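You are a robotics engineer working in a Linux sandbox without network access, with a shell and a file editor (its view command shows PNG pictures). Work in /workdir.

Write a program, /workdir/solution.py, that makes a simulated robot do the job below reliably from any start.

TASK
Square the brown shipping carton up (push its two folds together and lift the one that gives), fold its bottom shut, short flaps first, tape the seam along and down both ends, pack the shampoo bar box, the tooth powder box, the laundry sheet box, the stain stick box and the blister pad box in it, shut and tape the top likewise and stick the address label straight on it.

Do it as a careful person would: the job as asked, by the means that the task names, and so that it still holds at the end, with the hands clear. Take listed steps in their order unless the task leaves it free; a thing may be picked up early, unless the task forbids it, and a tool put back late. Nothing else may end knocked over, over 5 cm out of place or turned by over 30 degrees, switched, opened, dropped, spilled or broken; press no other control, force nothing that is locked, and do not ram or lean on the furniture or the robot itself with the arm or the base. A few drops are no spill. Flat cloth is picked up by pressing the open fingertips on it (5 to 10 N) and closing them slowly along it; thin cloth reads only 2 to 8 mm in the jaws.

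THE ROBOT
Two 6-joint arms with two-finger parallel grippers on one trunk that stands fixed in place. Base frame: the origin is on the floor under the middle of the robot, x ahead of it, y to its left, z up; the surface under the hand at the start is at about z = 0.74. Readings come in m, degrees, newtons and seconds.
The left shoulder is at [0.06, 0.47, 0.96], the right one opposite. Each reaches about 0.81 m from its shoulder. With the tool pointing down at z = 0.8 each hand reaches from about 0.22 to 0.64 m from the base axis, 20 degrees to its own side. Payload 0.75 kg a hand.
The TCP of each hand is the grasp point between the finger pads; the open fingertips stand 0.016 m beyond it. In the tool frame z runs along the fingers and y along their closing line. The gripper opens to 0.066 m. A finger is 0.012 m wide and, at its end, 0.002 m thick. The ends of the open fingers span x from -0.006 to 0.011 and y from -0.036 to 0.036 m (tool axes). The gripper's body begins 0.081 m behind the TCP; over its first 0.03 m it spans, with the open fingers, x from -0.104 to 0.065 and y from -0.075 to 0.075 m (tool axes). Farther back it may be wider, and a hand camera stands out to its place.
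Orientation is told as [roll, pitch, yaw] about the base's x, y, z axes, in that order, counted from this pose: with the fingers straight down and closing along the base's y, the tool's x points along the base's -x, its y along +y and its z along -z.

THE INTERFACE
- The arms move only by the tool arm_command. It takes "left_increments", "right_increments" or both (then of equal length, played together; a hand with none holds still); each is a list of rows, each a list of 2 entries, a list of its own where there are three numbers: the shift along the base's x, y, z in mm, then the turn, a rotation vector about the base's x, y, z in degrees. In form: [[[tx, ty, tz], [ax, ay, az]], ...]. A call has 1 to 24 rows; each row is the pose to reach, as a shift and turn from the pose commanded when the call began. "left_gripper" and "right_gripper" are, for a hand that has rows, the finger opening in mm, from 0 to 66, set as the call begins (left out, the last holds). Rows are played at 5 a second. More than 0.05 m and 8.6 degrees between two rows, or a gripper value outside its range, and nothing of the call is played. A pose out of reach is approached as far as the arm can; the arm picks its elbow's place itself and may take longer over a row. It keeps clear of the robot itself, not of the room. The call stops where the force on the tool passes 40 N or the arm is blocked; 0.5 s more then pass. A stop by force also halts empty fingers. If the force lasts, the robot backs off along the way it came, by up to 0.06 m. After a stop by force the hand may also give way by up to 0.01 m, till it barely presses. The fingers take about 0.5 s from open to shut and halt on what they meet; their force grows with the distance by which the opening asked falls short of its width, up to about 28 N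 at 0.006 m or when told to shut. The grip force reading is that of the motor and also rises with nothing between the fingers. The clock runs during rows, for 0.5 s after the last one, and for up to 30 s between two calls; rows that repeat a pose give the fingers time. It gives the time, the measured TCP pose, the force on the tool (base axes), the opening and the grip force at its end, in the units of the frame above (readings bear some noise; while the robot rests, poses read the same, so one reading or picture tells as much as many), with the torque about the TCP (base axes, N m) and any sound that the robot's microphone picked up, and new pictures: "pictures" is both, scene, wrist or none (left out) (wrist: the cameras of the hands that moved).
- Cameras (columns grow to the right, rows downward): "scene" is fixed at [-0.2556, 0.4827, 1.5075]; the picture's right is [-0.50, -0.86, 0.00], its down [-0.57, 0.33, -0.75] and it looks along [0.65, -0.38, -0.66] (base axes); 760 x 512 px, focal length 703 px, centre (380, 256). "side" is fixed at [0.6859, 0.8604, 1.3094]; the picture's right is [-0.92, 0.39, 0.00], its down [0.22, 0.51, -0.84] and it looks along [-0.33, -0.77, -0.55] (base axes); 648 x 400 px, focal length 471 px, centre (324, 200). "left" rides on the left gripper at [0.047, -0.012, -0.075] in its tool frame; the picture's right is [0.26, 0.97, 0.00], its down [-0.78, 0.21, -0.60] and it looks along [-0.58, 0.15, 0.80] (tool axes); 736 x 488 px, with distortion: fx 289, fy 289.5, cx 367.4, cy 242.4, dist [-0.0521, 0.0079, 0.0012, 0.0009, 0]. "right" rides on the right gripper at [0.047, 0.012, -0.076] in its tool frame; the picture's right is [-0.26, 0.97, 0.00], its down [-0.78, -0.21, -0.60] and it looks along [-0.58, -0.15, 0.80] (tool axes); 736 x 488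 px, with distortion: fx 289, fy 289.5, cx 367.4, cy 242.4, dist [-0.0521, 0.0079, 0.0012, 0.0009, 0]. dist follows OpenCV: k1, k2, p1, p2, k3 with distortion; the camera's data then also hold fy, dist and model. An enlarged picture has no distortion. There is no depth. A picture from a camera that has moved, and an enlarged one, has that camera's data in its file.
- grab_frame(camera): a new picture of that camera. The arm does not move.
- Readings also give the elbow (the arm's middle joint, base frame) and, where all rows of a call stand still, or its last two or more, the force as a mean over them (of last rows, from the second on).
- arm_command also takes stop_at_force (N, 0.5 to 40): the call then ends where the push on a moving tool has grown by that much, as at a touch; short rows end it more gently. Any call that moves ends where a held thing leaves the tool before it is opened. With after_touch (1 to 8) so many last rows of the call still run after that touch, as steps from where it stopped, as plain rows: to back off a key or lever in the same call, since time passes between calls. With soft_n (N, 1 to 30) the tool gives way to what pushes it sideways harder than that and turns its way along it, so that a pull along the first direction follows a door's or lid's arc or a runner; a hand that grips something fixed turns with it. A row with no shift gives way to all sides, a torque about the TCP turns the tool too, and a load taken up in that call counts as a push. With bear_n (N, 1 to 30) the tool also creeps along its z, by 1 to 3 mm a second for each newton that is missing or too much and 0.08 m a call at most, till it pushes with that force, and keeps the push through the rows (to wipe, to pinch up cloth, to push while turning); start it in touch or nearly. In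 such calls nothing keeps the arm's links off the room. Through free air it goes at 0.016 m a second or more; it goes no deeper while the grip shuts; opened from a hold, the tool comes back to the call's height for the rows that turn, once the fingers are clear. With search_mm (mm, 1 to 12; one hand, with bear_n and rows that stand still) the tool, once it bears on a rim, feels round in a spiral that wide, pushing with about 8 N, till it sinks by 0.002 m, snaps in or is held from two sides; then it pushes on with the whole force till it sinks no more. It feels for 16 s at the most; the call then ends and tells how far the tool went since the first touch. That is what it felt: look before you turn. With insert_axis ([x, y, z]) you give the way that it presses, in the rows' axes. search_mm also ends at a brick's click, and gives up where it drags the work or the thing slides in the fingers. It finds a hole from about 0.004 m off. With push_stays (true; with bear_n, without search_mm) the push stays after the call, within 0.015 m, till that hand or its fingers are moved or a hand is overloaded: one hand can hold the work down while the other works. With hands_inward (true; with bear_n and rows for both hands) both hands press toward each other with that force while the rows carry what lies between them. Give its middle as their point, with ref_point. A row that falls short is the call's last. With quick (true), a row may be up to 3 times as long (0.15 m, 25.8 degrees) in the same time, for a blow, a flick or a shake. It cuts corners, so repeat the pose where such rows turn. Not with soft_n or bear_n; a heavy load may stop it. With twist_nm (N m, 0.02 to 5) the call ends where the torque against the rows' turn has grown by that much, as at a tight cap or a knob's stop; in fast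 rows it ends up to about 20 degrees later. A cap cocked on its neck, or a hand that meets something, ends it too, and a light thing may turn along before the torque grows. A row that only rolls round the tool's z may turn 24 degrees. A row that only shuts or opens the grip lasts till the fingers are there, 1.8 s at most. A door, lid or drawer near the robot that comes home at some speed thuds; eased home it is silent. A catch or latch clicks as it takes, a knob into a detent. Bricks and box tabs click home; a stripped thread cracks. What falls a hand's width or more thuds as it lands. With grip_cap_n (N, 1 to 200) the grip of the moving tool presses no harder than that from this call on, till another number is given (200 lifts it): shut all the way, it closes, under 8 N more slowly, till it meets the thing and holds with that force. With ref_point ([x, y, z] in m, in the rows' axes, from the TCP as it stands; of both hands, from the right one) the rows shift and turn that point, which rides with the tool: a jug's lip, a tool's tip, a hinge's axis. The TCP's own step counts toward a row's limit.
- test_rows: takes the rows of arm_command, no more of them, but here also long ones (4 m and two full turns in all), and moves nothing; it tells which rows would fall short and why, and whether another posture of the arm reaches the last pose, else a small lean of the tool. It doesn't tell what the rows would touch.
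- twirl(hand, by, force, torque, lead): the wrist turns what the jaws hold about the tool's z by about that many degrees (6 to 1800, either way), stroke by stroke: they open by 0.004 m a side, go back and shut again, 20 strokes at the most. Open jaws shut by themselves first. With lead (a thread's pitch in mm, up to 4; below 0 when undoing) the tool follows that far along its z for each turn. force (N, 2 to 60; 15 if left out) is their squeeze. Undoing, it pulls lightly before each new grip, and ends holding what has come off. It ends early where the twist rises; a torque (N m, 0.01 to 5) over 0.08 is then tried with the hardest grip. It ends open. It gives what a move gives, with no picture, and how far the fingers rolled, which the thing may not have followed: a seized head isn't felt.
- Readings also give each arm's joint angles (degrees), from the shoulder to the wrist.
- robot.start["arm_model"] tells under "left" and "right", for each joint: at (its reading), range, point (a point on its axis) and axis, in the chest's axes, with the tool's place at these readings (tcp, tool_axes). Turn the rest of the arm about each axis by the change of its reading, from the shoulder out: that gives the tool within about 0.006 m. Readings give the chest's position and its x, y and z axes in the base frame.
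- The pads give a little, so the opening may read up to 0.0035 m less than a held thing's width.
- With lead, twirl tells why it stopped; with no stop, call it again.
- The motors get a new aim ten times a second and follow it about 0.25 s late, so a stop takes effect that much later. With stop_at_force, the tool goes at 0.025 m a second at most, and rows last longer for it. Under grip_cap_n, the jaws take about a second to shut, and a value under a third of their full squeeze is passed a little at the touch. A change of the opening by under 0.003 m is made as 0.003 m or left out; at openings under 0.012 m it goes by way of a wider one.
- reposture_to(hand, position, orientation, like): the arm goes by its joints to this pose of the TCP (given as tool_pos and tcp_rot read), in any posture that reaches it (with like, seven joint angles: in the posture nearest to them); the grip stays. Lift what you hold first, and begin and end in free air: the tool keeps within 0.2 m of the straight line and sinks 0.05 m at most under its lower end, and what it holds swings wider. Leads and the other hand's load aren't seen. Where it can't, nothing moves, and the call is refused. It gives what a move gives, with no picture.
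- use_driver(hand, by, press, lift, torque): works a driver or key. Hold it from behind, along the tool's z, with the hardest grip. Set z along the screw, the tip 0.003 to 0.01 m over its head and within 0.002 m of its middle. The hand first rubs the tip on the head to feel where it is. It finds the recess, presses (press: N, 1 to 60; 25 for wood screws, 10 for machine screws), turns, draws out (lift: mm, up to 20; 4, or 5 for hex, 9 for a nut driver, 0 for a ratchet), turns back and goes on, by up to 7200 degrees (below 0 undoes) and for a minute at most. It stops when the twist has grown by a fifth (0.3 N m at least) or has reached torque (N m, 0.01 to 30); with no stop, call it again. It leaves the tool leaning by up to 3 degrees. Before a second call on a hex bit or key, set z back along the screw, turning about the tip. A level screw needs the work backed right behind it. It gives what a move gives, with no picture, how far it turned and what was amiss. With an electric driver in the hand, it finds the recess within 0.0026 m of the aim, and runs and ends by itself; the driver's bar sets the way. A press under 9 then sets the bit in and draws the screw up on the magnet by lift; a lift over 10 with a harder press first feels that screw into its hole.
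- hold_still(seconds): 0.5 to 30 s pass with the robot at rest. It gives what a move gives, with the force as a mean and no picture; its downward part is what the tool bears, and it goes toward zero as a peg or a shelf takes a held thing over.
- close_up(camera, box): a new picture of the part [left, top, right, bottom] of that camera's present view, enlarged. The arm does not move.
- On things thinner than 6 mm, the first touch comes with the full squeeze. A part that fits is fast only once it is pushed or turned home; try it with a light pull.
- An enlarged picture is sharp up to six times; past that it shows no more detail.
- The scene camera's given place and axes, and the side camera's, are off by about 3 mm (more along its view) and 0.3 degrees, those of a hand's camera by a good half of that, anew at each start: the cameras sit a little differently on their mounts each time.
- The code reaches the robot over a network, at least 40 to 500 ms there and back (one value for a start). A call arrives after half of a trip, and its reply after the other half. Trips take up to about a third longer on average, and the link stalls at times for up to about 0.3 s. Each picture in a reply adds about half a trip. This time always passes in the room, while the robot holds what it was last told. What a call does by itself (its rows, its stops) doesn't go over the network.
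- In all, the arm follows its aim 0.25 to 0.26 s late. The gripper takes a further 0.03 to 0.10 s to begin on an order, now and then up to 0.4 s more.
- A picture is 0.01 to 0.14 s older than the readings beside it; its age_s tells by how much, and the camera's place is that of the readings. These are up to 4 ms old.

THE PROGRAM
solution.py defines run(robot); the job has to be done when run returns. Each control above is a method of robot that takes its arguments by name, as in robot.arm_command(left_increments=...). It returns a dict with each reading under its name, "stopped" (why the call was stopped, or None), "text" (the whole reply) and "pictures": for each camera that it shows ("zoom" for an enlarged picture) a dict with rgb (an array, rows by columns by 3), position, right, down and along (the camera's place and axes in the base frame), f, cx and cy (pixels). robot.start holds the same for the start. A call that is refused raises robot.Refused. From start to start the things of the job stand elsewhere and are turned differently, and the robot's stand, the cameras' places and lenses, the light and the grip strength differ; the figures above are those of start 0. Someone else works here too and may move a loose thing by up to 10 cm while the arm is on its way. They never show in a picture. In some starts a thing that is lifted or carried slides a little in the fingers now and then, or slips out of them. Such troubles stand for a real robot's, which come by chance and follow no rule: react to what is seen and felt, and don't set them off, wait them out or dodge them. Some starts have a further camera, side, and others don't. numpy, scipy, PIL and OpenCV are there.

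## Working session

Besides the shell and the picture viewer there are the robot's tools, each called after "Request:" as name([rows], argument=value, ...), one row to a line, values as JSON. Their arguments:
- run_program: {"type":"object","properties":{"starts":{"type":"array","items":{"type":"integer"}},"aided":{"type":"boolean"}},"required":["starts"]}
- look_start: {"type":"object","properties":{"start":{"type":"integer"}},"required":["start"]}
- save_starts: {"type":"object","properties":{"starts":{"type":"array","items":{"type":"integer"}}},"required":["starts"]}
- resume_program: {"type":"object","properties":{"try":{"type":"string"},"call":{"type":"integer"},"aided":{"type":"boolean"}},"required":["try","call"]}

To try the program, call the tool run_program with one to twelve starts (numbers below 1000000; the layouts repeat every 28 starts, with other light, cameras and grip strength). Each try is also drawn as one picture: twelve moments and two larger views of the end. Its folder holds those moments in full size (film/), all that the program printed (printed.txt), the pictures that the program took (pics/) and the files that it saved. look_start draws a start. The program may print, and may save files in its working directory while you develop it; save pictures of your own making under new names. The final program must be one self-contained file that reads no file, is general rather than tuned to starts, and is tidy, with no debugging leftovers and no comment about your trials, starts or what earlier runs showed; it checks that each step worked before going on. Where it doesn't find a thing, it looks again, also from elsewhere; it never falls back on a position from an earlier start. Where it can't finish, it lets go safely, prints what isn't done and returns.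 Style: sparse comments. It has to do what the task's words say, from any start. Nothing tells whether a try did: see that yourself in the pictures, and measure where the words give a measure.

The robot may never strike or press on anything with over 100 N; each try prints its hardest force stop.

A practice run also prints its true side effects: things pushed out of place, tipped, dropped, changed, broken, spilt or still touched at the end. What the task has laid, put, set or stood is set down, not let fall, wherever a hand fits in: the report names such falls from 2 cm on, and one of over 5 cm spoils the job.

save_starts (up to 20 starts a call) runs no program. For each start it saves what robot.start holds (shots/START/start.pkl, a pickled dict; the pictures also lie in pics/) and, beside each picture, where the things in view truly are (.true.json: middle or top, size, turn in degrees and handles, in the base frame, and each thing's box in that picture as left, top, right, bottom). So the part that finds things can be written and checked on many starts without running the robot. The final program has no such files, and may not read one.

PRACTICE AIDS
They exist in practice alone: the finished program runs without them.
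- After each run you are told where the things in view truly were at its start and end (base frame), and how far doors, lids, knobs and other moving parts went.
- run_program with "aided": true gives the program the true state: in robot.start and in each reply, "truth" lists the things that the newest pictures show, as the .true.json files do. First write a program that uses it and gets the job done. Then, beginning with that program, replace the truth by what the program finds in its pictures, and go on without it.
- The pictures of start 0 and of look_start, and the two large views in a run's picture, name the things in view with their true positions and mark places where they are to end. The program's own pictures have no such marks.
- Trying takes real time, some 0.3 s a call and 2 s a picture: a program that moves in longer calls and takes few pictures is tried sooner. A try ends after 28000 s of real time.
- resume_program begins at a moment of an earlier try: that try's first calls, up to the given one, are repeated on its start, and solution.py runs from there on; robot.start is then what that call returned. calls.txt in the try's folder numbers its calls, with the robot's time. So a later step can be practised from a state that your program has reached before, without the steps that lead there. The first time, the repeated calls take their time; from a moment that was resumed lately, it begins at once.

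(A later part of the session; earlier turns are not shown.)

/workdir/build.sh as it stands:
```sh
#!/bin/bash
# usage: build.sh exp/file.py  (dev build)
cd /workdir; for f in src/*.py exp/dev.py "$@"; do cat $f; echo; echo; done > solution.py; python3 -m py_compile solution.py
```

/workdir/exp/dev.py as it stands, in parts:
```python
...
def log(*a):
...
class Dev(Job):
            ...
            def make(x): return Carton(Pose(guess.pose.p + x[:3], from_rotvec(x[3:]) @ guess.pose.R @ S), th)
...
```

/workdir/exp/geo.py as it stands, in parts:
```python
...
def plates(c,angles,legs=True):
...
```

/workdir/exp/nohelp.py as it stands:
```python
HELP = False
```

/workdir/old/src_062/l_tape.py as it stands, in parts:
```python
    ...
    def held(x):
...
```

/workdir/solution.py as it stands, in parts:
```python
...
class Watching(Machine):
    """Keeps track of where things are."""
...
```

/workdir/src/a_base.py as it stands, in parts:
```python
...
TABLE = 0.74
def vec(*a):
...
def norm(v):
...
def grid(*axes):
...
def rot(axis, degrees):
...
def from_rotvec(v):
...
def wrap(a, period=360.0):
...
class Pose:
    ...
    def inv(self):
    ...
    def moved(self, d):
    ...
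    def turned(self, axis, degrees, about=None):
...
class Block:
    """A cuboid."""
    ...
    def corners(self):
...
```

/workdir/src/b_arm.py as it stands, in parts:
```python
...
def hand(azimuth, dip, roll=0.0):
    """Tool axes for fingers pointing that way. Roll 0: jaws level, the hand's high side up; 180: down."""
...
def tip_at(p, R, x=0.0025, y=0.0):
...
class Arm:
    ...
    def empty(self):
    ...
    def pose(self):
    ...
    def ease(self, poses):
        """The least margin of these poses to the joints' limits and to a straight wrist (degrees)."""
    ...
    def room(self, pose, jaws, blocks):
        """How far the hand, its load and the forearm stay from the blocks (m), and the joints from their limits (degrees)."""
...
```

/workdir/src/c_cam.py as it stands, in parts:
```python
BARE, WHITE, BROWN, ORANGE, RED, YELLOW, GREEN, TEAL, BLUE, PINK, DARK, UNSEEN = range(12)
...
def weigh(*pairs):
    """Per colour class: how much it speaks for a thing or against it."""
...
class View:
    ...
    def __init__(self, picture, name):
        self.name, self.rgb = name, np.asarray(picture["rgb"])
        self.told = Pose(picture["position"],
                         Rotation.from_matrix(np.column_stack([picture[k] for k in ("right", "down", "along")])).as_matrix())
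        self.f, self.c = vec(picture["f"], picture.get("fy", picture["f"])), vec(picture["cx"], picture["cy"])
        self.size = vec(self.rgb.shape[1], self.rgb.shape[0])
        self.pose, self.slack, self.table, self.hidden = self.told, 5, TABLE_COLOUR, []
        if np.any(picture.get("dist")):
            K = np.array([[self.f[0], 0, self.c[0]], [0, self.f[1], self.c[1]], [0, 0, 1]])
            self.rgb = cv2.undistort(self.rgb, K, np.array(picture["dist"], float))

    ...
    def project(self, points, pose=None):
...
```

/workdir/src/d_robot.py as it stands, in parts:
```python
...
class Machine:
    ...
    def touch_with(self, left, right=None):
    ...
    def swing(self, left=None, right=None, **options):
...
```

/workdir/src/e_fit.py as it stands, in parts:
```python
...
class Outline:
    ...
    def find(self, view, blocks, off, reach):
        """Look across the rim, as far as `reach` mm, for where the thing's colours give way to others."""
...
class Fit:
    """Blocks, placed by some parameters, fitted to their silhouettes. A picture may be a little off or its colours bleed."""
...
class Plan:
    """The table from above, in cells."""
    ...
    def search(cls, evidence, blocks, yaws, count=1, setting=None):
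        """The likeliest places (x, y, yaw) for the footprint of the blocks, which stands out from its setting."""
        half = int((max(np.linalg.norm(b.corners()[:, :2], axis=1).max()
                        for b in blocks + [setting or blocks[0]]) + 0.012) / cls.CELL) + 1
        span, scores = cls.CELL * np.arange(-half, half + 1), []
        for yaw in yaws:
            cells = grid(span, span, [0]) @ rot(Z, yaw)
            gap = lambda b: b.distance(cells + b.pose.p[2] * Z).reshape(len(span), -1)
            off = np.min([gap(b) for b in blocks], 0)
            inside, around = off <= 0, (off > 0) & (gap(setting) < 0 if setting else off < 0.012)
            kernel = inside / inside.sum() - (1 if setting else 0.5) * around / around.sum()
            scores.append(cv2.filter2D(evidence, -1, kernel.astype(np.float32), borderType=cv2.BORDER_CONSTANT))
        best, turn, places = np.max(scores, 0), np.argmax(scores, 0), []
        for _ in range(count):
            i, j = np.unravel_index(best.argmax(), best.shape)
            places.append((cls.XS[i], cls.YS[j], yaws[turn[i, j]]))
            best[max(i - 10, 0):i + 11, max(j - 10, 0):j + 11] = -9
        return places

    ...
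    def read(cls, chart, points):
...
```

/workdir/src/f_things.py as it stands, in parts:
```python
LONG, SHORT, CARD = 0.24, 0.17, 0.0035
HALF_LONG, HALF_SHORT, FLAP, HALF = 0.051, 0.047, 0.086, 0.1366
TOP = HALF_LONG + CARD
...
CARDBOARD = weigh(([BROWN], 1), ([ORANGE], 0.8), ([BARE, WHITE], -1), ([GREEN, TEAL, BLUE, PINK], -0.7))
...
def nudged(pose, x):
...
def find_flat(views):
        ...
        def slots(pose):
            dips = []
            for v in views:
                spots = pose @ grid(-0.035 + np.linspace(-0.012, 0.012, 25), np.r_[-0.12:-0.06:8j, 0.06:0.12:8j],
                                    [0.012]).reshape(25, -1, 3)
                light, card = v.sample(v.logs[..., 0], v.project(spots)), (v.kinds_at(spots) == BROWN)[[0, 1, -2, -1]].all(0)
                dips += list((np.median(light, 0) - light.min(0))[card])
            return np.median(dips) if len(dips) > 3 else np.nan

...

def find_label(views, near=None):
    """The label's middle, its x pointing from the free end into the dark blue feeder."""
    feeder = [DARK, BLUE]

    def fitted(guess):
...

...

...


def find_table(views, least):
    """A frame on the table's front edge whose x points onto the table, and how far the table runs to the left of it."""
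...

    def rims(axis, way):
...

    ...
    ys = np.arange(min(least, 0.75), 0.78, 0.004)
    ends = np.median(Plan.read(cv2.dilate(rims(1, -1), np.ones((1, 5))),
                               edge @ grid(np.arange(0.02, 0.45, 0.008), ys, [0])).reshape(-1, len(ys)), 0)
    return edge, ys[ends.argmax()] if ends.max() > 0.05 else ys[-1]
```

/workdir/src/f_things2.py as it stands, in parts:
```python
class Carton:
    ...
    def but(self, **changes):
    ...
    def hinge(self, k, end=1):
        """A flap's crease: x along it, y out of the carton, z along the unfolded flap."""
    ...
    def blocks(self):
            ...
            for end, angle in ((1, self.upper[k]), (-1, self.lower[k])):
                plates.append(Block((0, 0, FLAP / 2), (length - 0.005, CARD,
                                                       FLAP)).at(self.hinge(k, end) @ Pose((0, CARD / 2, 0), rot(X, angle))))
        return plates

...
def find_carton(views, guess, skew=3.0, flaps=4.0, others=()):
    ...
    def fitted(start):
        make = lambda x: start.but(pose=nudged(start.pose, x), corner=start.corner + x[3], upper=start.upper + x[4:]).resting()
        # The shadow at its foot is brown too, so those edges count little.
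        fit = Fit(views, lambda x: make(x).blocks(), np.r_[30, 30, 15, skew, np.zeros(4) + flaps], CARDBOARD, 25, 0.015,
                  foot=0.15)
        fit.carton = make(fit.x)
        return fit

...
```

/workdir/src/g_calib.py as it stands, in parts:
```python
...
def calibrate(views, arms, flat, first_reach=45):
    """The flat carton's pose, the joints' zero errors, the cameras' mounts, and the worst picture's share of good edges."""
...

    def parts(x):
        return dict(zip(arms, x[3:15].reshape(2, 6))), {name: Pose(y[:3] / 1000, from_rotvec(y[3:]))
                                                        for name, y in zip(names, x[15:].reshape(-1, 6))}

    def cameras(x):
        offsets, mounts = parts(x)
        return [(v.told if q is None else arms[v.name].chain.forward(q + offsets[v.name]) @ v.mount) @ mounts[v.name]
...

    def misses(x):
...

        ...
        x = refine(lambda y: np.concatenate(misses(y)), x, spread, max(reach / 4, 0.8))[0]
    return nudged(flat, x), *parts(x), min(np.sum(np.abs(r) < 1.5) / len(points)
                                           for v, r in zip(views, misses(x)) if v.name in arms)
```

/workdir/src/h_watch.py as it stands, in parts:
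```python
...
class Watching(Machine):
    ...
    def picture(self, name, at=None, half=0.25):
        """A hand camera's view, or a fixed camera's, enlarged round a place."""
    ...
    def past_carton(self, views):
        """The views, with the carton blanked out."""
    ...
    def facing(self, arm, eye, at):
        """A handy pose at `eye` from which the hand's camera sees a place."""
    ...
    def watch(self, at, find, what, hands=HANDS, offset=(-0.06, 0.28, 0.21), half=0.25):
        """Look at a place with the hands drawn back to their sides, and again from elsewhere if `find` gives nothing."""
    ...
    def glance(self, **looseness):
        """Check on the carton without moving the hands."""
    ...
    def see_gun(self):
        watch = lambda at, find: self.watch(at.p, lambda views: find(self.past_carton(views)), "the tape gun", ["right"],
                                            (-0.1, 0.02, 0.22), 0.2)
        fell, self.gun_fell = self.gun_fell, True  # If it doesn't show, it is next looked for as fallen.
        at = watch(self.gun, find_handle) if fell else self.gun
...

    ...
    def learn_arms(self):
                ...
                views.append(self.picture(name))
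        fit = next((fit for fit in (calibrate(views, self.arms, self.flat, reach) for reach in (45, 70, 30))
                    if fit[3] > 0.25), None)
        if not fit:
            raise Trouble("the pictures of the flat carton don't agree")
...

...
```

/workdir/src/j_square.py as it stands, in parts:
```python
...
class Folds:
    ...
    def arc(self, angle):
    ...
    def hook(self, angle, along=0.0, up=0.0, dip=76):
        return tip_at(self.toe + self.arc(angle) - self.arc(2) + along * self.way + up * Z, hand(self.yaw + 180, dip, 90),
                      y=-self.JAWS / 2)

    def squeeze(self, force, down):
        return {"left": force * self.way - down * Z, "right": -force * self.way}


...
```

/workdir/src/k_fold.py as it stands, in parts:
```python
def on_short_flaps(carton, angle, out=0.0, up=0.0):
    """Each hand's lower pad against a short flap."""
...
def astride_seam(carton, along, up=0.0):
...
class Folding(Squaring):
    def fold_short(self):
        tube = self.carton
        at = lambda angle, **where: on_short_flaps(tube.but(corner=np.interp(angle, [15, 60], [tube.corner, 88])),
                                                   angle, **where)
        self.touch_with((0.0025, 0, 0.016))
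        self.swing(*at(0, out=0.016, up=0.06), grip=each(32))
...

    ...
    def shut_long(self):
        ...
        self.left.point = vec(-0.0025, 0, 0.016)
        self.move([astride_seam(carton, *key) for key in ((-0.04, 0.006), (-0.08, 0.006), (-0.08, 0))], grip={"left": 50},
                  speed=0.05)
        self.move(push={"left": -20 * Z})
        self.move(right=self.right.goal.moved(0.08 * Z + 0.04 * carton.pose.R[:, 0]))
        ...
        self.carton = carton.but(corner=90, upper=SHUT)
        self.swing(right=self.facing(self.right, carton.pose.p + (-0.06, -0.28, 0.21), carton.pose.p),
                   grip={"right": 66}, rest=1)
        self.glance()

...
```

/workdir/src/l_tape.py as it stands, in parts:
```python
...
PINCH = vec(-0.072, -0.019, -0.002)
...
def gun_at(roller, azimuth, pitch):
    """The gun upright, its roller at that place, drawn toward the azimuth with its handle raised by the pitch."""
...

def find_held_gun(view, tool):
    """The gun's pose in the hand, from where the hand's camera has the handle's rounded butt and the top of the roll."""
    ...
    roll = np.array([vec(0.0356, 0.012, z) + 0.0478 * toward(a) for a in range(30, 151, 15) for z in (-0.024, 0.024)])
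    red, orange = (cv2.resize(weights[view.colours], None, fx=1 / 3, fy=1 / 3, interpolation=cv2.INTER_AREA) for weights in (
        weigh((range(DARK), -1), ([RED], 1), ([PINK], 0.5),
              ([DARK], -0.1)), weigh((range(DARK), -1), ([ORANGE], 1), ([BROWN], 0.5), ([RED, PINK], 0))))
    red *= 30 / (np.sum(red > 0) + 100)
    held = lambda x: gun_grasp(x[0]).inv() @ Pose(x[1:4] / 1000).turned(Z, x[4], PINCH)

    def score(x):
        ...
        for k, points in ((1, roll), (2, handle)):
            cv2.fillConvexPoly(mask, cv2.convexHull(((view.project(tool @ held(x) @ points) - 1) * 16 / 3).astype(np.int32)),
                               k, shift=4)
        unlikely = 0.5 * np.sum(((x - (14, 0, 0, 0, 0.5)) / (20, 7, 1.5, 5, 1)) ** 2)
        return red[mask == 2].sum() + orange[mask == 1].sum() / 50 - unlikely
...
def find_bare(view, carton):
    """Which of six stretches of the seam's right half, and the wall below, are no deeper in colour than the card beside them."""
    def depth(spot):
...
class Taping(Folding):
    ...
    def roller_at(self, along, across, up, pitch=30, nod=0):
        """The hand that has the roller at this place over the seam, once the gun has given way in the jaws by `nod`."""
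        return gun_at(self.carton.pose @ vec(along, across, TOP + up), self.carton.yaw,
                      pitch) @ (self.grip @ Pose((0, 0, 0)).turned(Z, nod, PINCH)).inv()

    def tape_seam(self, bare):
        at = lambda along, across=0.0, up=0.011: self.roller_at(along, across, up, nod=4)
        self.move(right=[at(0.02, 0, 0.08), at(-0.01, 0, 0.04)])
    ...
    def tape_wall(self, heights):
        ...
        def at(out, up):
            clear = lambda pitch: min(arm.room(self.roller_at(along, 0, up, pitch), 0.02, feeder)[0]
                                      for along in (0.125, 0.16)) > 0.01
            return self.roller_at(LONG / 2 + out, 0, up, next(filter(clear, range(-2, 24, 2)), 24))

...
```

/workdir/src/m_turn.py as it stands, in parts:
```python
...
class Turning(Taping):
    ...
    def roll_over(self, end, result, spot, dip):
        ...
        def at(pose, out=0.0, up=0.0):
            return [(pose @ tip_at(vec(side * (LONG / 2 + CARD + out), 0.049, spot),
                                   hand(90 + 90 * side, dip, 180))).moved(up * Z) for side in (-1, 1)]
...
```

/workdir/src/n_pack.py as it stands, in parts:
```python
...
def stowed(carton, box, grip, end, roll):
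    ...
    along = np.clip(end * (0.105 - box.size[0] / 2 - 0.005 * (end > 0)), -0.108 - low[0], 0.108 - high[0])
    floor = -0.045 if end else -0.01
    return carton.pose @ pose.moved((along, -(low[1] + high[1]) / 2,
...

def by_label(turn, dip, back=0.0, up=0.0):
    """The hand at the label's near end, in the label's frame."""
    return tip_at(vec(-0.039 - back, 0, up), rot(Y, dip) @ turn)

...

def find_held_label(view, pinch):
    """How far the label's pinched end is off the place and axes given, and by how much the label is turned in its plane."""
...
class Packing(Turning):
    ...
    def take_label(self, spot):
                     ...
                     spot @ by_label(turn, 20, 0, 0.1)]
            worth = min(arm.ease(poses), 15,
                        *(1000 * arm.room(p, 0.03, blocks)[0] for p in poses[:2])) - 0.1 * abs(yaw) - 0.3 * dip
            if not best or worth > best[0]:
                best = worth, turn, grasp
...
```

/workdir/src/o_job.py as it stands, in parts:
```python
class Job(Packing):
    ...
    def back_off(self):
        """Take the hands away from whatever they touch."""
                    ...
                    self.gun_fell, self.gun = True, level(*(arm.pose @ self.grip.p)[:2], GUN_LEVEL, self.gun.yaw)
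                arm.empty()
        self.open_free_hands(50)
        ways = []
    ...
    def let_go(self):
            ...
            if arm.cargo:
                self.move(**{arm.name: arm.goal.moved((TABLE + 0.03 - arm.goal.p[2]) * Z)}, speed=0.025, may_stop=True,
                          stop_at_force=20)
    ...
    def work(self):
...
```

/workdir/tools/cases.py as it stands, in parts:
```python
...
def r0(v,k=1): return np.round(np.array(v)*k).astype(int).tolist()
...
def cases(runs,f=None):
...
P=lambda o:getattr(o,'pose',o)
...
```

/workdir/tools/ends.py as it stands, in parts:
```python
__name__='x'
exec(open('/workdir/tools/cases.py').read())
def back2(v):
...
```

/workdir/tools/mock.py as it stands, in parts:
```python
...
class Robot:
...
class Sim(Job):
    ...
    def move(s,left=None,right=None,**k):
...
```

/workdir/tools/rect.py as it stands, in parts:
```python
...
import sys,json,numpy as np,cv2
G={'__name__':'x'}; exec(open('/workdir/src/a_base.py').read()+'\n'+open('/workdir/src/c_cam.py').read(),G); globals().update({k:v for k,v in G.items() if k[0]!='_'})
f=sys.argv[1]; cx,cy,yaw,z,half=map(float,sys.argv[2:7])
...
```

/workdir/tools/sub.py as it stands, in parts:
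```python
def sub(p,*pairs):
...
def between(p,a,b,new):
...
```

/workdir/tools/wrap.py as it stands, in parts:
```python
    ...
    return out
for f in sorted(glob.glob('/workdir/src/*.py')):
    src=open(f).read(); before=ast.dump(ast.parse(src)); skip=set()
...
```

```bash
cd /workdir; cat > /tmp/e4.py <<'E'
exec(open('/workdir/tools/sub.py').read())
between('src/c_cam.py','        self.told = Pose(picture["position"]','        self.f, self.c','''        axes = np.column_stack([picture[k] for k in ("right", "down", "along")])
        self.told = Pose(picture["position"], Rotation.from_matrix(axes).as_matrix())
''')
between('src/e_fit.py','        half = int((max(','        span, scores','''        radius = max(np.linalg.norm(b.corners()[:, :2], axis=1).max() for b in blocks + [setting or blocks[0]])
        half = int((radius + 0.012) / cls.CELL) + 1
''')
between('src/f_things.py','            dips = []\n','                light, card','''            lines = grid(-0.035 + np.linspace(-0.012, 0.012, 25), np.r_[-0.12:-0.06:8j, 0.06:0.12:8j], [0.012])
            spots, dips = pose @ lines.reshape(25, -1, 3), []
            for v in views:
''')
between('src/f_things.py','    ends = np.median(Plan.read(','    return edge,','''    lanes = edge @ grid(np.arange(0.02, 0.45, 0.008), ys, [0])
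    ends = np.median(Plan.read(cv2.dilate(rims(1, -1), np.ones((1, 5))), lanes).reshape(-1, len(ys)), 0)
''')
between('src/f_things2.py','                plates.append(Block((0, 0, FLAP / 2)','        return plates','''                crease = self.hinge(k, end) @ Pose((0, CARD / 2, 0), rot(X, angle))
                plates.append(Block((0, 0, FLAP / 2), (length - 0.005, CARD, FLAP)).at(crease))
''')
between('src/f_things2.py',"        # The shadow at its foot","        fit.carton =",'''        spread = np.r_[30, 30, 15, skew, np.zeros(4) + flaps]
        # The shadow at its foot is brown too, so those edges count little.
        fit = Fit(views, lambda x: make(x).blocks(), spread, CARDBOARD, 25, 0.015, foot=0.15)
''')
between('src/g_calib.py','        return dict(zip(arms, x[3:15]','\n    def cameras','''        mounts = [Pose(y[:3] / 1000, from_rotvec(y[3:])) for y in x[15:].reshape(-1, 6)]
        return dict(zip(arms, x[3:15].reshape(2, 6))), dict(zip(names, mounts))
''')
between('src/g_calib.py','    return nudged(flat, x), *parts(x)',None,'''    worst = min(np.sum(np.abs(r) < 1.5) / len(points) for v, r in zip(views, misses(x)) if v.name in arms)
    return nudged(flat, x), *parts(x), worst
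''')
between('src/h_watch.py','        watch = lambda at, find:','        fell, self.gun_fell','''        def watch(at, find):
            return self.watch(at.p, lambda views: find(self.past_carton(views)), "the tape gun", ["right"], (-0.1, 0.02, 0.22), 0.2)

''')
sub('src/h_watch.py','''            return self.watch(at.p, lambda views: find(self.past_carton(views)), "the tape gun", ["right"], (-0.1, 0.02, 0.22), 0.2)
''','''            return self.watch(at.p, lambda views: find(self.past_carton(views)), "the tape gun",
                              hands=["right"], offset=(-0.1, 0.02, 0.22), half=0.2)
''')
between('src/h_watch.py','        fit = next((fit for fit in (calibrate','        if not fit:','''        fits = (calibrate(views, self.arms, self.flat, reach) for reach in (45, 70, 30))
        fit = next((fit for fit in fits if fit[3] > 0.25), None)
''')
between('src/j_square.py','        return tip_at(self.toe + self.arc(angle)','\n    def squeeze','''        spot = self.toe + self.arc(angle) - self.arc(2) + along * self.way + up * Z
        return tip_at(spot, hand(self.yaw + 180, dip, 90), y=-self.JAWS / 2)
''')
between('src/k_fold.py','        at = lambda angle, **where: on_short','        self.touch_with((0.0025, 0, 0.016))','''        squarer = lambda angle: tube.but(corner=np.interp(angle, [15, 60], [tube.corner, 88]))
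        at = lambda angle, **where: on_short_flaps(squarer(angle), angle, **where)
''')
between('src/k_fold.py','        self.move([astride_seam(carton, *key)','        self.move(push={"left": -20','''        way = [astride_seam(carton, along, up) for along, up in ((-0.04, 0.006), (-0.08, 0.006), (-0.08, 0))]
        self.move(way, grip={"left": 50}, speed=0.05)
''')
between('src/k_fold.py','        self.swing(right=self.facing(self.right','        self.glance()','''        eye = carton.pose.p + (-0.06, -0.28, 0.21)
        self.swing(right=self.facing(self.right, eye, carton.pose.p), grip={"right": 66}, rest=1)
''')
between('src/l_tape.py','    red, orange = (cv2.resize','    red *= 30','''    chart = lambda weights: cv2.resize(weights[view.colours], None, fx=1 / 3, fy=1 / 3, interpolation=cv2.INTER_AREA)
    red = chart(weigh((range(DARK), -1), ([RED], 1), ([PINK], 0.5), ([DARK], -0.1)))
    orange = chart(weigh((range(DARK), -1), ([ORANGE], 1), ([BROWN], 0.5), ([RED, PINK], 0)))
''')
between('src/l_tape.py','            cv2.fillConvexPoly(mask, cv2.convexHull(((view','        unlikely =','''            px = (view.project(tool @ held(x) @ points) - 1) * 16 / 3
            cv2.fillConvexPoly(mask, cv2.convexHull(px.astype(np.int32)), k, shift=4)
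''')
sub('src/l_tape.py','''"""Which of six stretches of the seam's right half, and the wall below, are no deeper in colour than the card beside them."""''',
'''"""Which of six stretches of the seam's right half, and the wall below, are no deeper in colour than bare card."""''')
between('src/l_tape.py','        return gun_at(self.carton.pose @','\n    def tape_seam','''        gun = gun_at(self.carton.pose @ vec(along, across, TOP + up), self.carton.yaw, pitch)
        return gun @ (self.grip @ Pose((0, 0, 0)).turned(Z, nod, PINCH)).inv()
''')
between('src/l_tape.py','            clear = lambda pitch:','            return self.roller_at(LONG / 2 + out','''            room = lambda along, pitch: arm.room(self.roller_at(along, 0, up, pitch), 0.02, feeder)[0]
            clear = lambda pitch: min(room(0.125, pitch), room(0.16, pitch)) > 0.01
''')
between('src/m_turn.py','            return [(pose @ tip_at(vec(side','\n        aloft =','''            grips = [tip_at(vec(side * (LONG / 2 + CARD + out), 0.049, spot), hand(90 + 90 * side, dip, 180)) for side in (-1, 1)]
            return [(pose @ grip).moved(up * Z) for grip in grips]
''')
sub('src/m_turn.py','''            grips = [tip_at(vec(side * (LONG / 2 + CARD + out), 0.049, spot), hand(90 + 90 * side, dip, 180)) for side in (-1, 1)]
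''','''            half = LONG / 2 + CARD + out
            grips = [tip_at(vec(side * half, 0.049, spot), hand(90 + 90 * side, dip, 180)) for side in (-1, 1)]
''')
between('src/n_pack.py','    floor = -0.045 if end','\n\ndef by_label','''    height = (-0.045 if end else -0.01) - Block(pose, box.size).corners()[:, 2].min()
    return carton.pose @ pose.moved((along, -(low[1] + high[1]) / 2, height)) @ grip
''')
between('src/n_pack.py','            worth = min(arm.ease(poses)','            if not best or worth','''            room = min(arm.room(p, 0.03, blocks)[0] for p in poses[:2])
            worth = min(arm.ease(poses), 15, 1000 * room) - 0.1 * abs(yaw) - 0.3 * dip
''')
between('src/o_job.py','                self.move(**{arm.name: arm.goal.moved((TABLE + 0.03','                arm.empty()\n        self.back_off()','''                low = arm.goal.moved((TABLE + 0.03 - arm.goal.p[2]) * Z)
                self.move(**{arm.name: low}, speed=0.025, may_stop=True, stop_at_force=20)
''')
E
python /tmp/e4.py && python tools/wrap.py && cat > /tmp/same.py <<'E'
import sys,hashlib,glob as G
real=G.glob; D=sys.argv[1]
G.glob=lambda p,**k: real(p.replace('/workdir/src/',D+'/'),**k)
A=sys.argv[2:]; __name__='x'
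exec(open('/workdir/tools/mock.py').read())
plain=Robot.arm_command
def hashed(s,**a):
    H.update(repr({k:(np.round(v,3)+0.0).tolist() for k,v in sorted(a.items())}).encode()); return plain(s,**a)
Robot.arm_command=hashed
for n in map(int,A):
    H=hashlib.md5(); job=Sim(n); job.events=[]; job.work(); print(n,job.robot.n,H.hexdigest()[:8],end='; ')
print()
E
export OMP_NUM_THREADS=1; (python /tmp/same.py /workdir/old/src_074 7 13 19 24 & python /tmp/same.py /workdir/src 7 13 19 24; wait)
cat > /tmp/same2.py <<'E'
import sys,hashlib,glob as G
real=G.glob; D=sys.argv[1]
G.glob=lambda p,**k: real(p.replace('/workdir/src/',D+'/'),**k)
__name__='x'; exec(open('/workdir/tools/cases.py').read())
H=hashlib.md5(); n=0
for c in cases([(74,'58770'),(74,'301472')]):
    V=c['views'](); f=c['f']
    if f=='find_held_label': g=find_held_label(V[0],*c['a']); v=g and np.r_[g[0],g[1]]
    else:
        g=globals()[f](V[0] if f=='find_held_gun' else V,*c['a'],**c['k']); v=g and np.r_[P(g).p,P(g).R.ravel()]
    H.update(repr(None if v is None else np.round(v,5).tolist()).encode()); n+=1
    if f=='find_label' and c['step']==1: e,end=find_table(V,0.55); H.update(repr((e.p.tolist(),end)).encode())
print(n,H.hexdigest())
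E
(python /tmp/same2.py /workdir/old/src_074 & python /tmp/same2.py /workdir/src; wait)
```

```text
7 513 1ddcf63e; 13 566 3c354614; 19 538 0e3520ee; 24 542 1816e109; 
7 513 1ddcf63e; 13 566 3c354614; 19 538 0e3520ee; 24 542 1816e109; 
196 28621e6c0f0f4534b1f328ea85a3a42b
196 28621e6c0f0f4534b1f328ea85a3a42b
```

```bash
cd /workdir; cp -r src old/src_075; cat > /tmp/g4.py <<'E'
exec(open('tools/cases.py').read().split('if __name__')[0])
import re,collections
stat=collections.defaultdict(list)
for d in sorted(glob.glob('runs/074_start*'))[int(sys.argv[1])::2]:
    s=d.split('start')[1]
    for f in ('find_gun','find_box','find_carton','find_flat','find_label'):
        said=[l.split(f,1)[1].strip() for l in open(d+'/log.txt') if l.startswith('  see '+f+' ')]
        for c,old in zip(cases([(74,s)],f),said):
            V=c['views'](); W=[v for v in V if v.name!='side']
            if len(W)==len(V) or old=='NONE': continue
            got=globals()[f](W,*c['a'],**c['k'])
            if not got: stat[f].append(999); continue
            v=list(map(float,re.findall(r'-?\d+',old)))
            e=max(norm(P(got).p*1000-v[:3]),1.5*abs(wrap(P(got).yaw-v[3],180 if f=='find_box' else 360))*(f!='find_carton' or got.standing)); stat[f].append(e)
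            if e>(8 if f!='find_box' else 14): print(c['tag'],f[5:],len(W),old[:40],'->',r0(P(got).p,1000),round(P(got).yaw))
for f,e in stat.items(): e=np.array(e); print(f,len(e),'none',np.sum(e==999),'med %.1f p95 %.1f'%(np.median(e),np.percentile(e[e<999],95)))
E
export OMP_NUM_THREADS=1; (python /tmp/g4.py 0 > /tmp/a.txt 2>&1 & python /tmp/g4.py 1 > /tmp/b.txt 2>&1; wait); cat /tmp/a.txt /tmp/b.txt | cut -c1-140 | head -50
```

```text
074/227676#55 s13 box 2 [276, 345, 757]/23 -> [247, 347, 775] -65
074/73932#19 s2 box 2 [652, 175, 756]/47 -> [645, 179, 756] 61
find_gun 33 none 0 med 1.0 p95 2.1
find_box 234 none 3 med 0.8 p95 1.8
find_carton 173 none 1 med 0.7 p95 1.2
find_flat 43 none 0 med 0.8 p95 4.0
find_label 6 none 0 med 0.6 p95 0.7
find_gun 30 none 0 med 1.2 p95 2.6
find_box 194 none 3 med 1.1 p95 3.2
find_carton 168 none 0 med 0.8 p95 1.9
find_flat 40 none 0 med 0.9 p95 4.6
find_label 6 none 0 med 0.4 p95 0.6
```

```bash
cd /workdir; ls runs | sed 's/_.*//' | uniq | tail -2; cat > exp/noside.py <<'E'
plain_init = Watching.__init__
def init_without_side(s, robot):
    plain_init(s, robot); s.fixed.pop('side', None)
Watching.__init__ = init_without_side
E
./build.sh exp/nohelp.py exp/noside.py && tail -7 solution.py; python - <<'E'
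S=[480916,731125,95920,612805,348851,872655,207493,556407,143913,926056,419644,784061]
print([s%28 for s in S])
E
```

```text
073
074

plain_init = Watching.__init__
def init_without_side(s, robot):
    plain_init(s, robot); s.fixed.pop('side', None)
Watching.__init__ = init_without_side


[16, 17, 20, 25, 27, 7, 13, 19, 21, 12, 8, 5]
```

Request:
run_program(starts=[480916,731125,95920,612805,348851,872655,207493,556407,143913,926056,419644,784061])

```text
start 480916: the program ran to its end; ended at 1225 s after 671 calls; force stops 0; side effects: none; picture: runs/075_start480916/film.png
truly, at the start (base frame, m): brown shipping carton middle [0.388, 0.211, 0.742], turned -78.0 degrees; shampoo bar box middle [0.255, 0.381, 0.757], turned -14.0 degrees; brown shipping carton inside top [0.344, 0.202, 0.828], turned -78.0 degrees; tooth powder box middle [0.357, 0.591, 0.758], turned 81.0 degrees; laundry sheet box middle [0.485, 0.535, 0.755], turned 62.0 degrees; stain stick box middle [0.367, 0.47, 0.756], turned 58.0 degrees; blister pad box middle [0.599, 0.232, 0.753], turned 137.0 degrees; address label middle [0.472, -0.349, 0.815], turned -79.0 degrees; brown shipping carton back bottom flap middle [0.331, 0.025, 0.752], turned to 0.0 degrees (shut 90.0, open 0.0); brown shipping carton back wall middle [0.423, 0.045, 0.752], turned to 178.0 degrees (shut 90.0, open 0.0); brown shipping carton left bottom flap middle [0.292, 0.226, 0.749], turned to 0.0 degrees (shut 90.0, open 0.0); brown shipping carton left wall middle [0.38, 0.245, 0.749], turned to 2.0 degrees (shut 90.0, open 0.0); brown shipping carton front bottom flap middle [0.296, 0.191, 0.742], turned to 0.0 degrees (shut 90.0, open 0.0); brown shipping carton back top flap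 middle [0.515, 0.064, 0.752], turned to 0.0 degrees (shut 90.0, open 0.0); brown shipping carton left top flap middle [0.468, 0.264, 0.749], turned to 0.0 degrees (shut 90.0, open 0.0); brown shipping carton right top flap middle [0.518, 0.029, 0.745], turned to -0.0 degrees (shut 90.0, open 0.0)
truly, at the end (base frame, m): brown shipping carton middle [0.466, 0.018, 0.792], turned -87.0 degrees; shampoo bar box middle [0.341, 0.062, 0.764], turned -86.0 degrees; brown shipping carton inside top [0.38, 0.014, 0.748], turned -87.0 degrees; tooth powder box middle [0.413, 0.085, 0.765], turned 95.0 degrees; laundry sheet box middle [0.373, 0.014, 0.795], turned 116.0 degrees; stain stick box middle [0.42, -0.039, 0.763], turned 95.0 degrees; blister pad box middle [0.347, -0.05, 0.76], turned 92.0 degrees; address label middle [0.336, 0.016, 0.845], turned 3.0 degrees; brown shipping carton right top flap middle [0.385, -0.062, 0.839], turned to 90.0 degrees (shut 90.0, open 0.0); brown shipping carton left top flap middle [0.374, 0.095, 0.839], turned to 90.0 degrees (shut 90.0, open 0.0); brown shipping carton left wall middle [0.373, 0.139, 0.792], turned to 91.9 degrees (shut 90.0, open 0.0); brown shipping carton right wall middle [0.385, -0.105, 0.792], turned to 91.9 degrees (shut 90.0, open 0.0); label feeder middle [0.498, -0.344, 0.777], turned -79.0 degrees; red tape gun middle [0.494, -0.196, 0.769], turned 3.0 degrees; brown shipping carton back top flap middle [0.336, 0.018, 0.843], turned to 90.2 degrees (shut 90.0, open 0.0); brown shipping carton left bottom flap middle [0.374, 0.095, 0.745], turned to 89.7 degrees (shut 90.0, open 0.0)
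truly, parts that move: brown shipping carton back bottom flap turns from 90 (shut) to 0 (open) degrees: 0 at the start, -9.4 to 90.3 on the way, 90 at the end; brown shipping carton back wall turns from 90 (shut) to 0 (open) degrees: 178 at the start, 45 to 178 on the way, 88.1 at the end; brown shipping carton left bottom flap turns from 90 (shut) to 0 (open) degrees: 0 at the start, 0 to 106 on the way, 89.7 at the end; brown shipping carton left wall turns from 90 (shut) to 0 (open) degrees: 2 at the start, 2 to 135 on the way, 91.9 at the end; brown shipping carton front bottom flap turns from 90 (shut) to 0 (open) degrees: 0 at the start, -4.2 to 90.3 on the way, 90 at the end; brown shipping carton back top flap turns from 90 (shut) to 0 (open) degrees: 0 at the start, -1.1 to 90.3 on the way, 90.2 at the end; brown shipping carton left top flap turns from 90 (shut) to 0 (open) degrees: 0 at the start, 0 to 107 on the way, 90 at the end; brown shipping carton right top flap turns from 90 (shut) to 0 (open) degrees: -0 at the start, -0 to 106.2 on the way, 90 at the end

start 731125: the program ran to its end; ended at 419 s after 277 calls; force stops 0; side effects: wj gun is still touched; picture: runs/075_start731125/film.png
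truly, at the start (base frame, m): brown shipping carton middle [0.293, 0.069, 0.742], turned -90.0 degrees; shampoo bar box middle [0.388, 0.483, 0.757], turned 154.0 degrees; brown shipping carton inside top [0.249, 0.069, 0.828], turned -90.0 degrees; tooth powder box middle [0.26, 0.483, 0.758], turned -83.0 degrees; laundry sheet box middle [0.318, 0.314, 0.755], turned -169.0 degrees; stain stick box middle [0.579, 0.354, 0.756], turned -153.0 degrees; blister pad box middle [0.564, 0.072, 0.753], turned -122.0 degrees; address label middle [0.527, -0.458, 0.815], turned -69.0 degrees; brown shipping carton left wall middle [0.293, 0.104, 0.749], turned to 2.0 degrees (shut 90.0, open 0.0); brown shipping carton back wall middle [0.292, -0.101, 0.752], turned to 178.0 degrees (shut 90.0, open 0.0); brown shipping carton front bottom flap middle [0.199, 0.07, 0.742], turned to 0.0 degrees (shut 90.0, open 0.0); brown shipping carton left bottom flap middle [0.203, 0.105, 0.749], turned to 0.0 degrees (shut 90.0, open 0.0); brown shipping carton front top flap middle [0.387, 0.068, 0.742], turned to 0.0 degrees (shut 90.0, open 0.0); brown shipping carton left top flap middle [0.383, 0.103, 0.749], turned to 0.0 degrees (shut 90.0, open 0.0); brown shipping carton back bottom flap middle [0.198, -0.1, 0.752], turned to 0.0 degrees (shut 90.0, open 0.0); brown shipping carton back top flap middle [0.386, -0.102, 0.752], turned to 0.0 degrees (shut 90.0, open 0.0)
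truly, at the end (base frame, m): brown shipping carton middle [0.273, -0.007, 0.876], turned -82.0 degrees; shampoo bar box middle [0.388, 0.483, 0.757], turned 154.0 degrees; brown shipping carton inside top [0.359, 0.005, 0.921], turned -82.0 degrees; tooth powder box middle [0.26, 0.483, 0.758], turned -83.0 degrees; laundry sheet box middle [0.318, 0.314, 0.755], turned -169.0 degrees; stain stick box middle [0.579, 0.354, 0.756], turned -153.0 degrees; blister pad box middle [0.461, 0.585, 0.753], turned -165.0 degrees; address label middle [0.527, -0.458, 0.815], turned -69.0 degrees; brown shipping carton left bottom flap middle [0.348, 0.083, 0.925], turned to 87.5 degrees (shut 90.0, open 0.0); brown shipping carton left wall middle [0.341, 0.126, 0.876], turned to 89.9 degrees (shut 90.0, open 0.0); brown shipping carton right bottom flap middle [0.37, -0.073, 0.925], turned to 87.5 degrees (shut 90.0, open 0.0); brown shipping carton front bottom flap middle [0.307, -0.002, 0.954], turned to 52.2 degrees (shut 90.0, open 0.0); brown shipping carton back bottom flap middle [0.411, 0.013, 0.954], turned to 52.2 degrees (shut 90.0, open 0.0); brown shipping carton right wall middle [0.376, -0.115, 0.876], turned to 89.9 degrees (shut 90.0, open 0.0); red tape gun middle [0.31, -0.31, 0.8], turned 5.0 degrees; brown shipping carton left top flap middle [0.341, 0.126, 0.787], turned to 0.2 degrees (shut 90.0, open 0.0)
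truly, parts that move: brown shipping carton left wall turns from 90 (shut) to 0 (open) degrees: 2 at the start, 2 to 135 on the way, 89.9 at the end; brown shipping carton back wall turns from 90 (shut) to 0 (open) degrees: 178 at the start, 45 to 178 on the way, 90.1 at the end; brown shipping carton front bottom flap turns from 90 (shut) to 0 (open) degrees: 0 at the start, -4.1 to 90.3 on the way, 52.2 at the end; brown shipping carton left bottom flap turns from 90 (shut) to 0 (open) degrees: 0 at the start, 0 to 103.6 on the way, 87.5 at the end; brown shipping carton front top flap turns from 90 (shut) to 0 (open) degrees: 0 at the start, 0 to 0.5 on the way, 0.5 at the end; brown shipping carton left top flap turns from 90 (shut) to 0 (open) degrees: 0 at the start, 0 to 0.2 on the way, 0.2 at the end; brown shipping carton back bottom flap turns from 90 (shut) to 0 (open) degrees: 0 at the start, -8.5 to 90.3 on the way, 52.2 at the end; brown shipping carton back top flap turns from 90 (shut) to 0 (open) degrees: 0 at the start, -0.8 to 1.7 on the way, -0.8 at the end
Gave up: the tape gun is not to be seen where it should be. Not done: tape the bottom's first half; turn the carton; tape the bottom's second half; lay the carton over; set it upright; pack the shampoo bar box; pack the tooth powder box; pack the blister pad box; pack the stain stick box; pack the laundry sheet box; fold the top's short flaps; bend the top's long flaps in; shut the top; tape the top's first half; turn the carton; tape the top's second half; lay the label on; press it down

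start 95920: the program ran to its end; ended at 1135 s after 679 calls; force stops 0; side effects: none; picture: runs/075_start95920/film.png
truly, at the start (base frame, m): brown shipping carton middle [0.445, 0.155, 0.742], turned -79.0 degrees; shampoo bar box middle [0.383, 0.396, 0.757], turned 177.0 degrees; brown shipping carton inside top [0.401, 0.146, 0.828], turned -79.0 degrees; tooth powder box middle [0.276, 0.374, 0.758], turned 128.0 degrees; laundry sheet box middle [0.403, 0.503, 0.755], turned 143.0 degrees; stain stick box middle [0.683, 0.212, 0.756], turned 96.0 degrees; blister pad box middle [0.617, 0.356, 0.753], turned -146.0 degrees; address label middle [0.391, -0.39, 0.815], turned -116.0 degrees; brown shipping carton back bottom flap middle [0.386, -0.03, 0.752], turned to 0.0 degrees (shut 90.0, open 0.0); brown shipping carton right bottom flap middle [0.397, -0.064, 0.745], turned to -0.0 degrees (shut 90.0, open 0.0); brown shipping carton front bottom flap middle [0.353, 0.136, 0.742], turned to 0.0 degrees (shut 90.0, open 0.0); brown shipping carton left bottom flap middle [0.35, 0.171, 0.749], turned to 0.0 degrees (shut 90.0, open 0.0); brown shipping carton back wall middle [0.478, -0.012, 0.752], turned to 178.0 degrees (shut 90.0, open 0.0); brown shipping carton right wall middle [0.485, -0.046, 0.745], turned to 2.0 degrees (shut 90.0, open 0.0); brown shipping carton left wall middle [0.438, 0.189, 0.749], turned to 2.0 degrees (shut 90.0, open 0.0); brown shipping carton left top flap middle [0.526, 0.207, 0.749], turned to 0.0 degrees (shut 90.0, open 0.0)
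truly, at the end (base frame, m): brown shipping carton middle [0.468, 0.021, 0.792], turned -88.0 degrees; shampoo bar box middle [0.342, 0.068, 0.764], turned -86.0 degrees; brown shipping carton inside top [0.381, 0.019, 0.748], turned -88.0 degrees; tooth powder box middle [0.419, 0.085, 0.765], turned 93.0 degrees; laundry sheet box middle [0.373, 0.022, 0.795], turned 114.0 degrees; stain stick box middle [0.42, -0.028, 0.763], turned -88.0 degrees; blister pad box middle [0.346, -0.043, 0.76], turned 91.0 degrees; address label middle [0.339, 0.024, 0.845], turned 2.0 degrees; brown shipping carton left top flap middle [0.377, 0.1, 0.839], turned to 89.9 degrees (shut 90.0, open 0.0); brown shipping carton right top flap middle [0.384, -0.057, 0.839], turned to 89.9 degrees (shut 90.0, open 0.0); brown shipping carton left wall middle [0.378, 0.143, 0.792], turned to 91.7 degrees (shut 90.0, open 0.0); brown shipping carton right wall middle [0.384, -0.101, 0.792], turned to 91.7 degrees (shut 90.0, open 0.0); label feeder middle [0.414, -0.401, 0.777], turned -116.0 degrees; brown shipping carton back top flap middle [0.337, 0.023, 0.843], turned to 90.2 degrees (shut 90.0, open 0.0); brown shipping carton left bottom flap middle [0.377, 0.1, 0.745], turned to 89.7 degrees (shut 90.0, open 0.0); brown shipping carton front top flap middle [0.424, 0.02, 0.843], turned to 90.2 degrees (shut 90.0, open 0.0)
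truly, parts that move: brown shipping carton back bottom flap turns from 90 (shut) to 0 (open) degrees: 0 at the start, -8 to 90.3 on the way, 90 at the end; brown shipping carton right bottom flap turns from 90 (shut) to 0 (open) degrees: -0 at the start, -0 to 104.9 on the way, 89.7 at the end; brown shipping carton front bottom flap turns from 90 (shut) to 0 (open) degrees: 0 at the start, -4.7 to 90.3 on the way, 90 at the end; brown shipping carton left bottom flap turns from 90 (shut) to 0 (open) degrees: 0 at the start, 0 to 101.5 on the way, 89.7 at the end; brown shipping carton back wall turns from 90 (shut) to 0 (open) degrees: 178 at the start, 45 to 178 on the way, 88.3 at the end; brown shipping carton right wall turns from 90 (shut) to 0 (open) degrees: 2 at the start, 2 to 135 on the way, 91.7 at the end; brown shipping carton left wall turns from 90 (shut) to 0 (open) degrees: 2 at the start, 2 to 135 on the way, 91.7 at the end; brown shipping carton left top flap turns from 90 (shut) to 0 (open) degrees: 0 at the start, 0 to 106.5 on the way, 89.9 at the end

start 612805: the program ran to its end; ended at 1147 s after 687 calls; force stops 0; side effects: none; picture: runs/075_start612805/film.png
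truly, at the start (base frame, m): brown shipping carton middle [0.453, 0.155, 0.742], turned -90.0 degrees; shampoo bar box middle [0.405, 0.389, 0.757], turned 78.0 degrees; brown shipping carton inside top [0.408, 0.155, 0.828], turned -90.0 degrees; tooth powder box middle [0.633, 0.398, 0.758], turned 109.0 degrees; laundry sheet box middle [0.67, 0.177, 0.755], turned 175.0 degrees; stain stick box middle [0.621, 0.054, 0.756], turned 87.0 degrees; blister pad box middle [0.679, 0.301, 0.753], turned -1.0 degrees; address label middle [0.563, -0.38, 0.815], turned -90.0 degrees; brown shipping carton left bottom flap middle [0.363, 0.19, 0.749], turned to 0.0 degrees (shut 90.0, open 0.0); brown shipping carton left wall middle [0.453, 0.19, 0.749], turned to 2.0 degrees (shut 90.0, open 0.0); brown shipping carton front bottom flap middle [0.359, 0.155, 0.742], turned to 0.0 degrees (shut 90.0, open 0.0); brown shipping carton left top flap middle [0.543, 0.19, 0.749], turned to 0.0 degrees (shut 90.0, open 0.0); brown shipping carton front top flap middle [0.547, 0.155, 0.742], turned to 0.0 degrees (shut 90.0, open 0.0); label feeder middle [0.589, -0.38, 0.777], turned -90.0 degrees; brown shipping carton back bottom flap middle [0.359, -0.015, 0.752], turned to 0.0 degrees (shut 90.0, open 0.0); brown shipping carton back wall middle [0.453, -0.015, 0.752], turned to 178.0 degrees (shut 90.0, open 0.0)
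truly, at the end (base frame, m): brown shipping carton middle [0.458, 0.023, 0.792], turned -87.0 degrees; shampoo bar box middle [0.334, 0.081, 0.764], turned 93.0 degrees; brown shipping carton inside top [0.371, 0.019, 0.748], turned -87.0 degrees; tooth powder box middle [0.406, 0.09, 0.765], turned -91.0 degrees; laundry sheet box middle [0.346, 0.057, 0.796], turned -65.0 degrees; stain stick box middle [0.41, -0.031, 0.763], turned -89.0 degrees; blister pad box middle [0.335, -0.043, 0.76], turned 92.0 degrees; address label middle [0.329, 0.02, 0.845], turned 3.0 degrees; brown shipping carton right top flap middle [0.376, -0.058, 0.839], turned to 90.0 degrees (shut 90.0, open 0.0); brown shipping carton left top flap middle [0.367, 0.099, 0.839], turned to 89.9 degrees (shut 90.0, open 0.0); brown shipping carton right wall middle [0.377, -0.101, 0.792], turned to 90.8 degrees (shut 90.0, open 0.0); brown shipping carton left wall middle [0.365, 0.142, 0.792], turned to 90.8 degrees (shut 90.0, open 0.0); red tape gun middle [0.465, -0.244, 0.769], turned 9.0 degrees; brown shipping carton back top flap middle [0.327, 0.02, 0.843], turned to 90.2 degrees (shut 90.0, open 0.0); brown shipping carton left bottom flap middle [0.367, 0.099, 0.745], turned to 89.7 degrees (shut 90.0, open 0.0); brown shipping carton front top flap middle [0.415, 0.021, 0.843], turned to 90.2 degrees (shut 90.0, open 0.0)
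truly, parts that move: brown shipping carton left bottom flap turns from 90 (shut) to 0 (open) degrees: 0 at the start, 0 to 101.7 on the way, 89.7 at the end; brown shipping carton left wall turns from 90 (shut) to 0 (open) degrees: 2 at the start, 2 to 91.1 on the way, 90.8 at the end; brown shipping carton front bottom flap turns from 90 (shut) to 0 (open) degrees: 0 at the start, -4.7 to 90.3 on the way, 90 at the end; brown shipping carton left top flap turns from 90 (shut) to 0 (open) degrees: 0 at the start, 0 to 107.9 on the way, 89.9 at the end; brown shipping carton front top flap turns from 90 (shut) to 0 (open) degrees: 0 at the start, 0 to 90.3 on the way, 90.2 at the end; brown shipping carton back bottom flap turns from 90 (shut) to 0 (open) degrees: 0 at the start, -8.3 to 90.3 on the way, 90 at the end; brown shipping carton back wall turns from 90 (shut) to 0 (open) degrees: 178 at the start, 45 to 178 on the way, 89.2 at the end; brown shipping carton right bottom flap turns from 90 (shut) to 0 (open) degrees: -0 at the start, -0 to 105.8 on the way, 89.7 at the end

start 348851: the program ran to its end; ended at 1088 s after 654 calls; force stops 0; side effects: none; picture: runs/075_start348851/film.png
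truly, at the start (base frame, m): brown shipping carton middle [0.42, 0.161, 0.742], turned -113.0 degrees; shampoo bar box middle [0.474, 0.63, 0.757], turned 33.0 degrees; brown shipping carton inside top [0.379, 0.179, 0.828], turned -113.0 degrees; tooth powder box middle [0.329, 0.606, 0.758], turned 56.0 degrees; laundry sheet box middle [0.29, 0.402, 0.755], turned 141.0 degrees; stain stick box middle [0.515, 0.398, 0.756], turned -81.0 degrees; blister pad box middle [0.522, 0.535, 0.753], turned -90.0 degrees; address label middle [0.453, -0.387, 0.815], turned -83.0 degrees; brown shipping carton back bottom flap middle [0.266, 0.042, 0.752], turned to 0.0 degrees (shut 90.0, open 0.0); brown shipping carton right bottom flap middle [0.256, 0.008, 0.745], turned to -0.0 degrees (shut 90.0, open 0.0); brown shipping carton back wall middle [0.353, 0.005, 0.752], turned to 178.0 degrees (shut 90.0, open 0.0); brown shipping carton back top flap middle [0.439, -0.032, 0.752], turned to 0.0 degrees (shut 90.0, open 0.0); brown shipping carton front bottom flap middle [0.334, 0.198, 0.742], turned to 0.0 degrees (shut 90.0, open 0.0); brown shipping carton left bottom flap middle [0.351, 0.229, 0.749], turned to 0.0 degrees (shut 90.0, open 0.0); brown shipping carton left wall middle [0.434, 0.193, 0.749], turned to 2.0 degrees (shut 90.0, open 0.0); brown shipping carton front top flap middle [0.506, 0.124, 0.742], turned to 0.0 degrees (shut 90.0, open 0.0)
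truly, at the end (base frame, m): brown shipping carton middle [0.469, 0.033, 0.792], turned -87.0 degrees; shampoo bar box middle [0.341, 0.083, 0.764], turned 94.0 degrees; brown shipping carton inside top [0.382, 0.028, 0.748], turned -87.0 degrees; tooth powder box middle [0.414, 0.103, 0.765], turned 91.0 degrees; laundry sheet box middle [0.376, 0.034, 0.795], turned 117.0 degrees; stain stick box middle [0.422, -0.02, 0.763], turned -86.0 degrees; blister pad box middle [0.349, -0.033, 0.76], turned -88.0 degrees; address label middle [0.34, 0.034, 0.845], turned 4.0 degrees; brown shipping carton left top flap middle [0.376, 0.11, 0.839], turned to 90.0 degrees (shut 90.0, open 0.0); brown shipping carton right top flap middle [0.388, -0.047, 0.839], turned to 90.0 degrees (shut 90.0, open 0.0); brown shipping carton left wall middle [0.375, 0.153, 0.792], turned to 92.0 degrees (shut 90.0, open 0.0); brown shipping carton right wall middle [0.389, -0.09, 0.792], turned to 92.0 degrees (shut 90.0, open 0.0); label feeder middle [0.479, -0.384, 0.777], turned -83.0 degrees; red tape gun middle [0.496, -0.171, 0.769], turned 23.0 degrees; brown shipping carton back top flap middle [0.338, 0.032, 0.843], turned to 90.2 degrees (shut 90.0, open 0.0); brown shipping carton left bottom flap middle [0.376, 0.11, 0.745], turned to 89.7 degrees (shut 90.0, open 0.0)
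truly, parts that move: brown shipping carton back bottom flap turns from 90 (shut) to 0 (open) degrees: 0 at the start, -7.9 to 90.3 on the way, 90 at the end; brown shipping carton right bottom flap turns from 90 (shut) to 0 (open) degrees: -0 at the start, -0 to 105.4 on the way, 89.7 at the end; brown shipping carton back wall turns from 90 (shut) to 0 (open) degrees: 178 at the start, 45 to 178 on the way, 88 at the end; brown shipping carton back top flap turns from 90 (shut) to 0 (open) degrees: 0 at the start, -1.6 to 90.3 on the way, 90.2 at the end; brown shipping carton front bottom flap turns from 90 (shut) to 0 (open) degrees: 0 at the start, -3.4 to 90.3 on the way, 90 at the end; brown shipping carton left bottom flap turns from 90 (shut) to 0 (open) degrees: 0 at the start, 0 to 105.7 on the way, 89.7 at the end; brown shipping carton left wall turns from 90 (shut) to 0 (open) degrees: 2 at the start, 2 to 135 on the way, 92 at the end; brown shipping carton front top flap turns from 90 (shut) to 0 (open) degrees: 0 at the start, -0.7 to 90.3 on the way, 90.2 at the end

start 872655: the program ran to its end; ended at 1261 s after 729 calls; force stops 0; side effects: none; picture: runs/075_start872655/film.png
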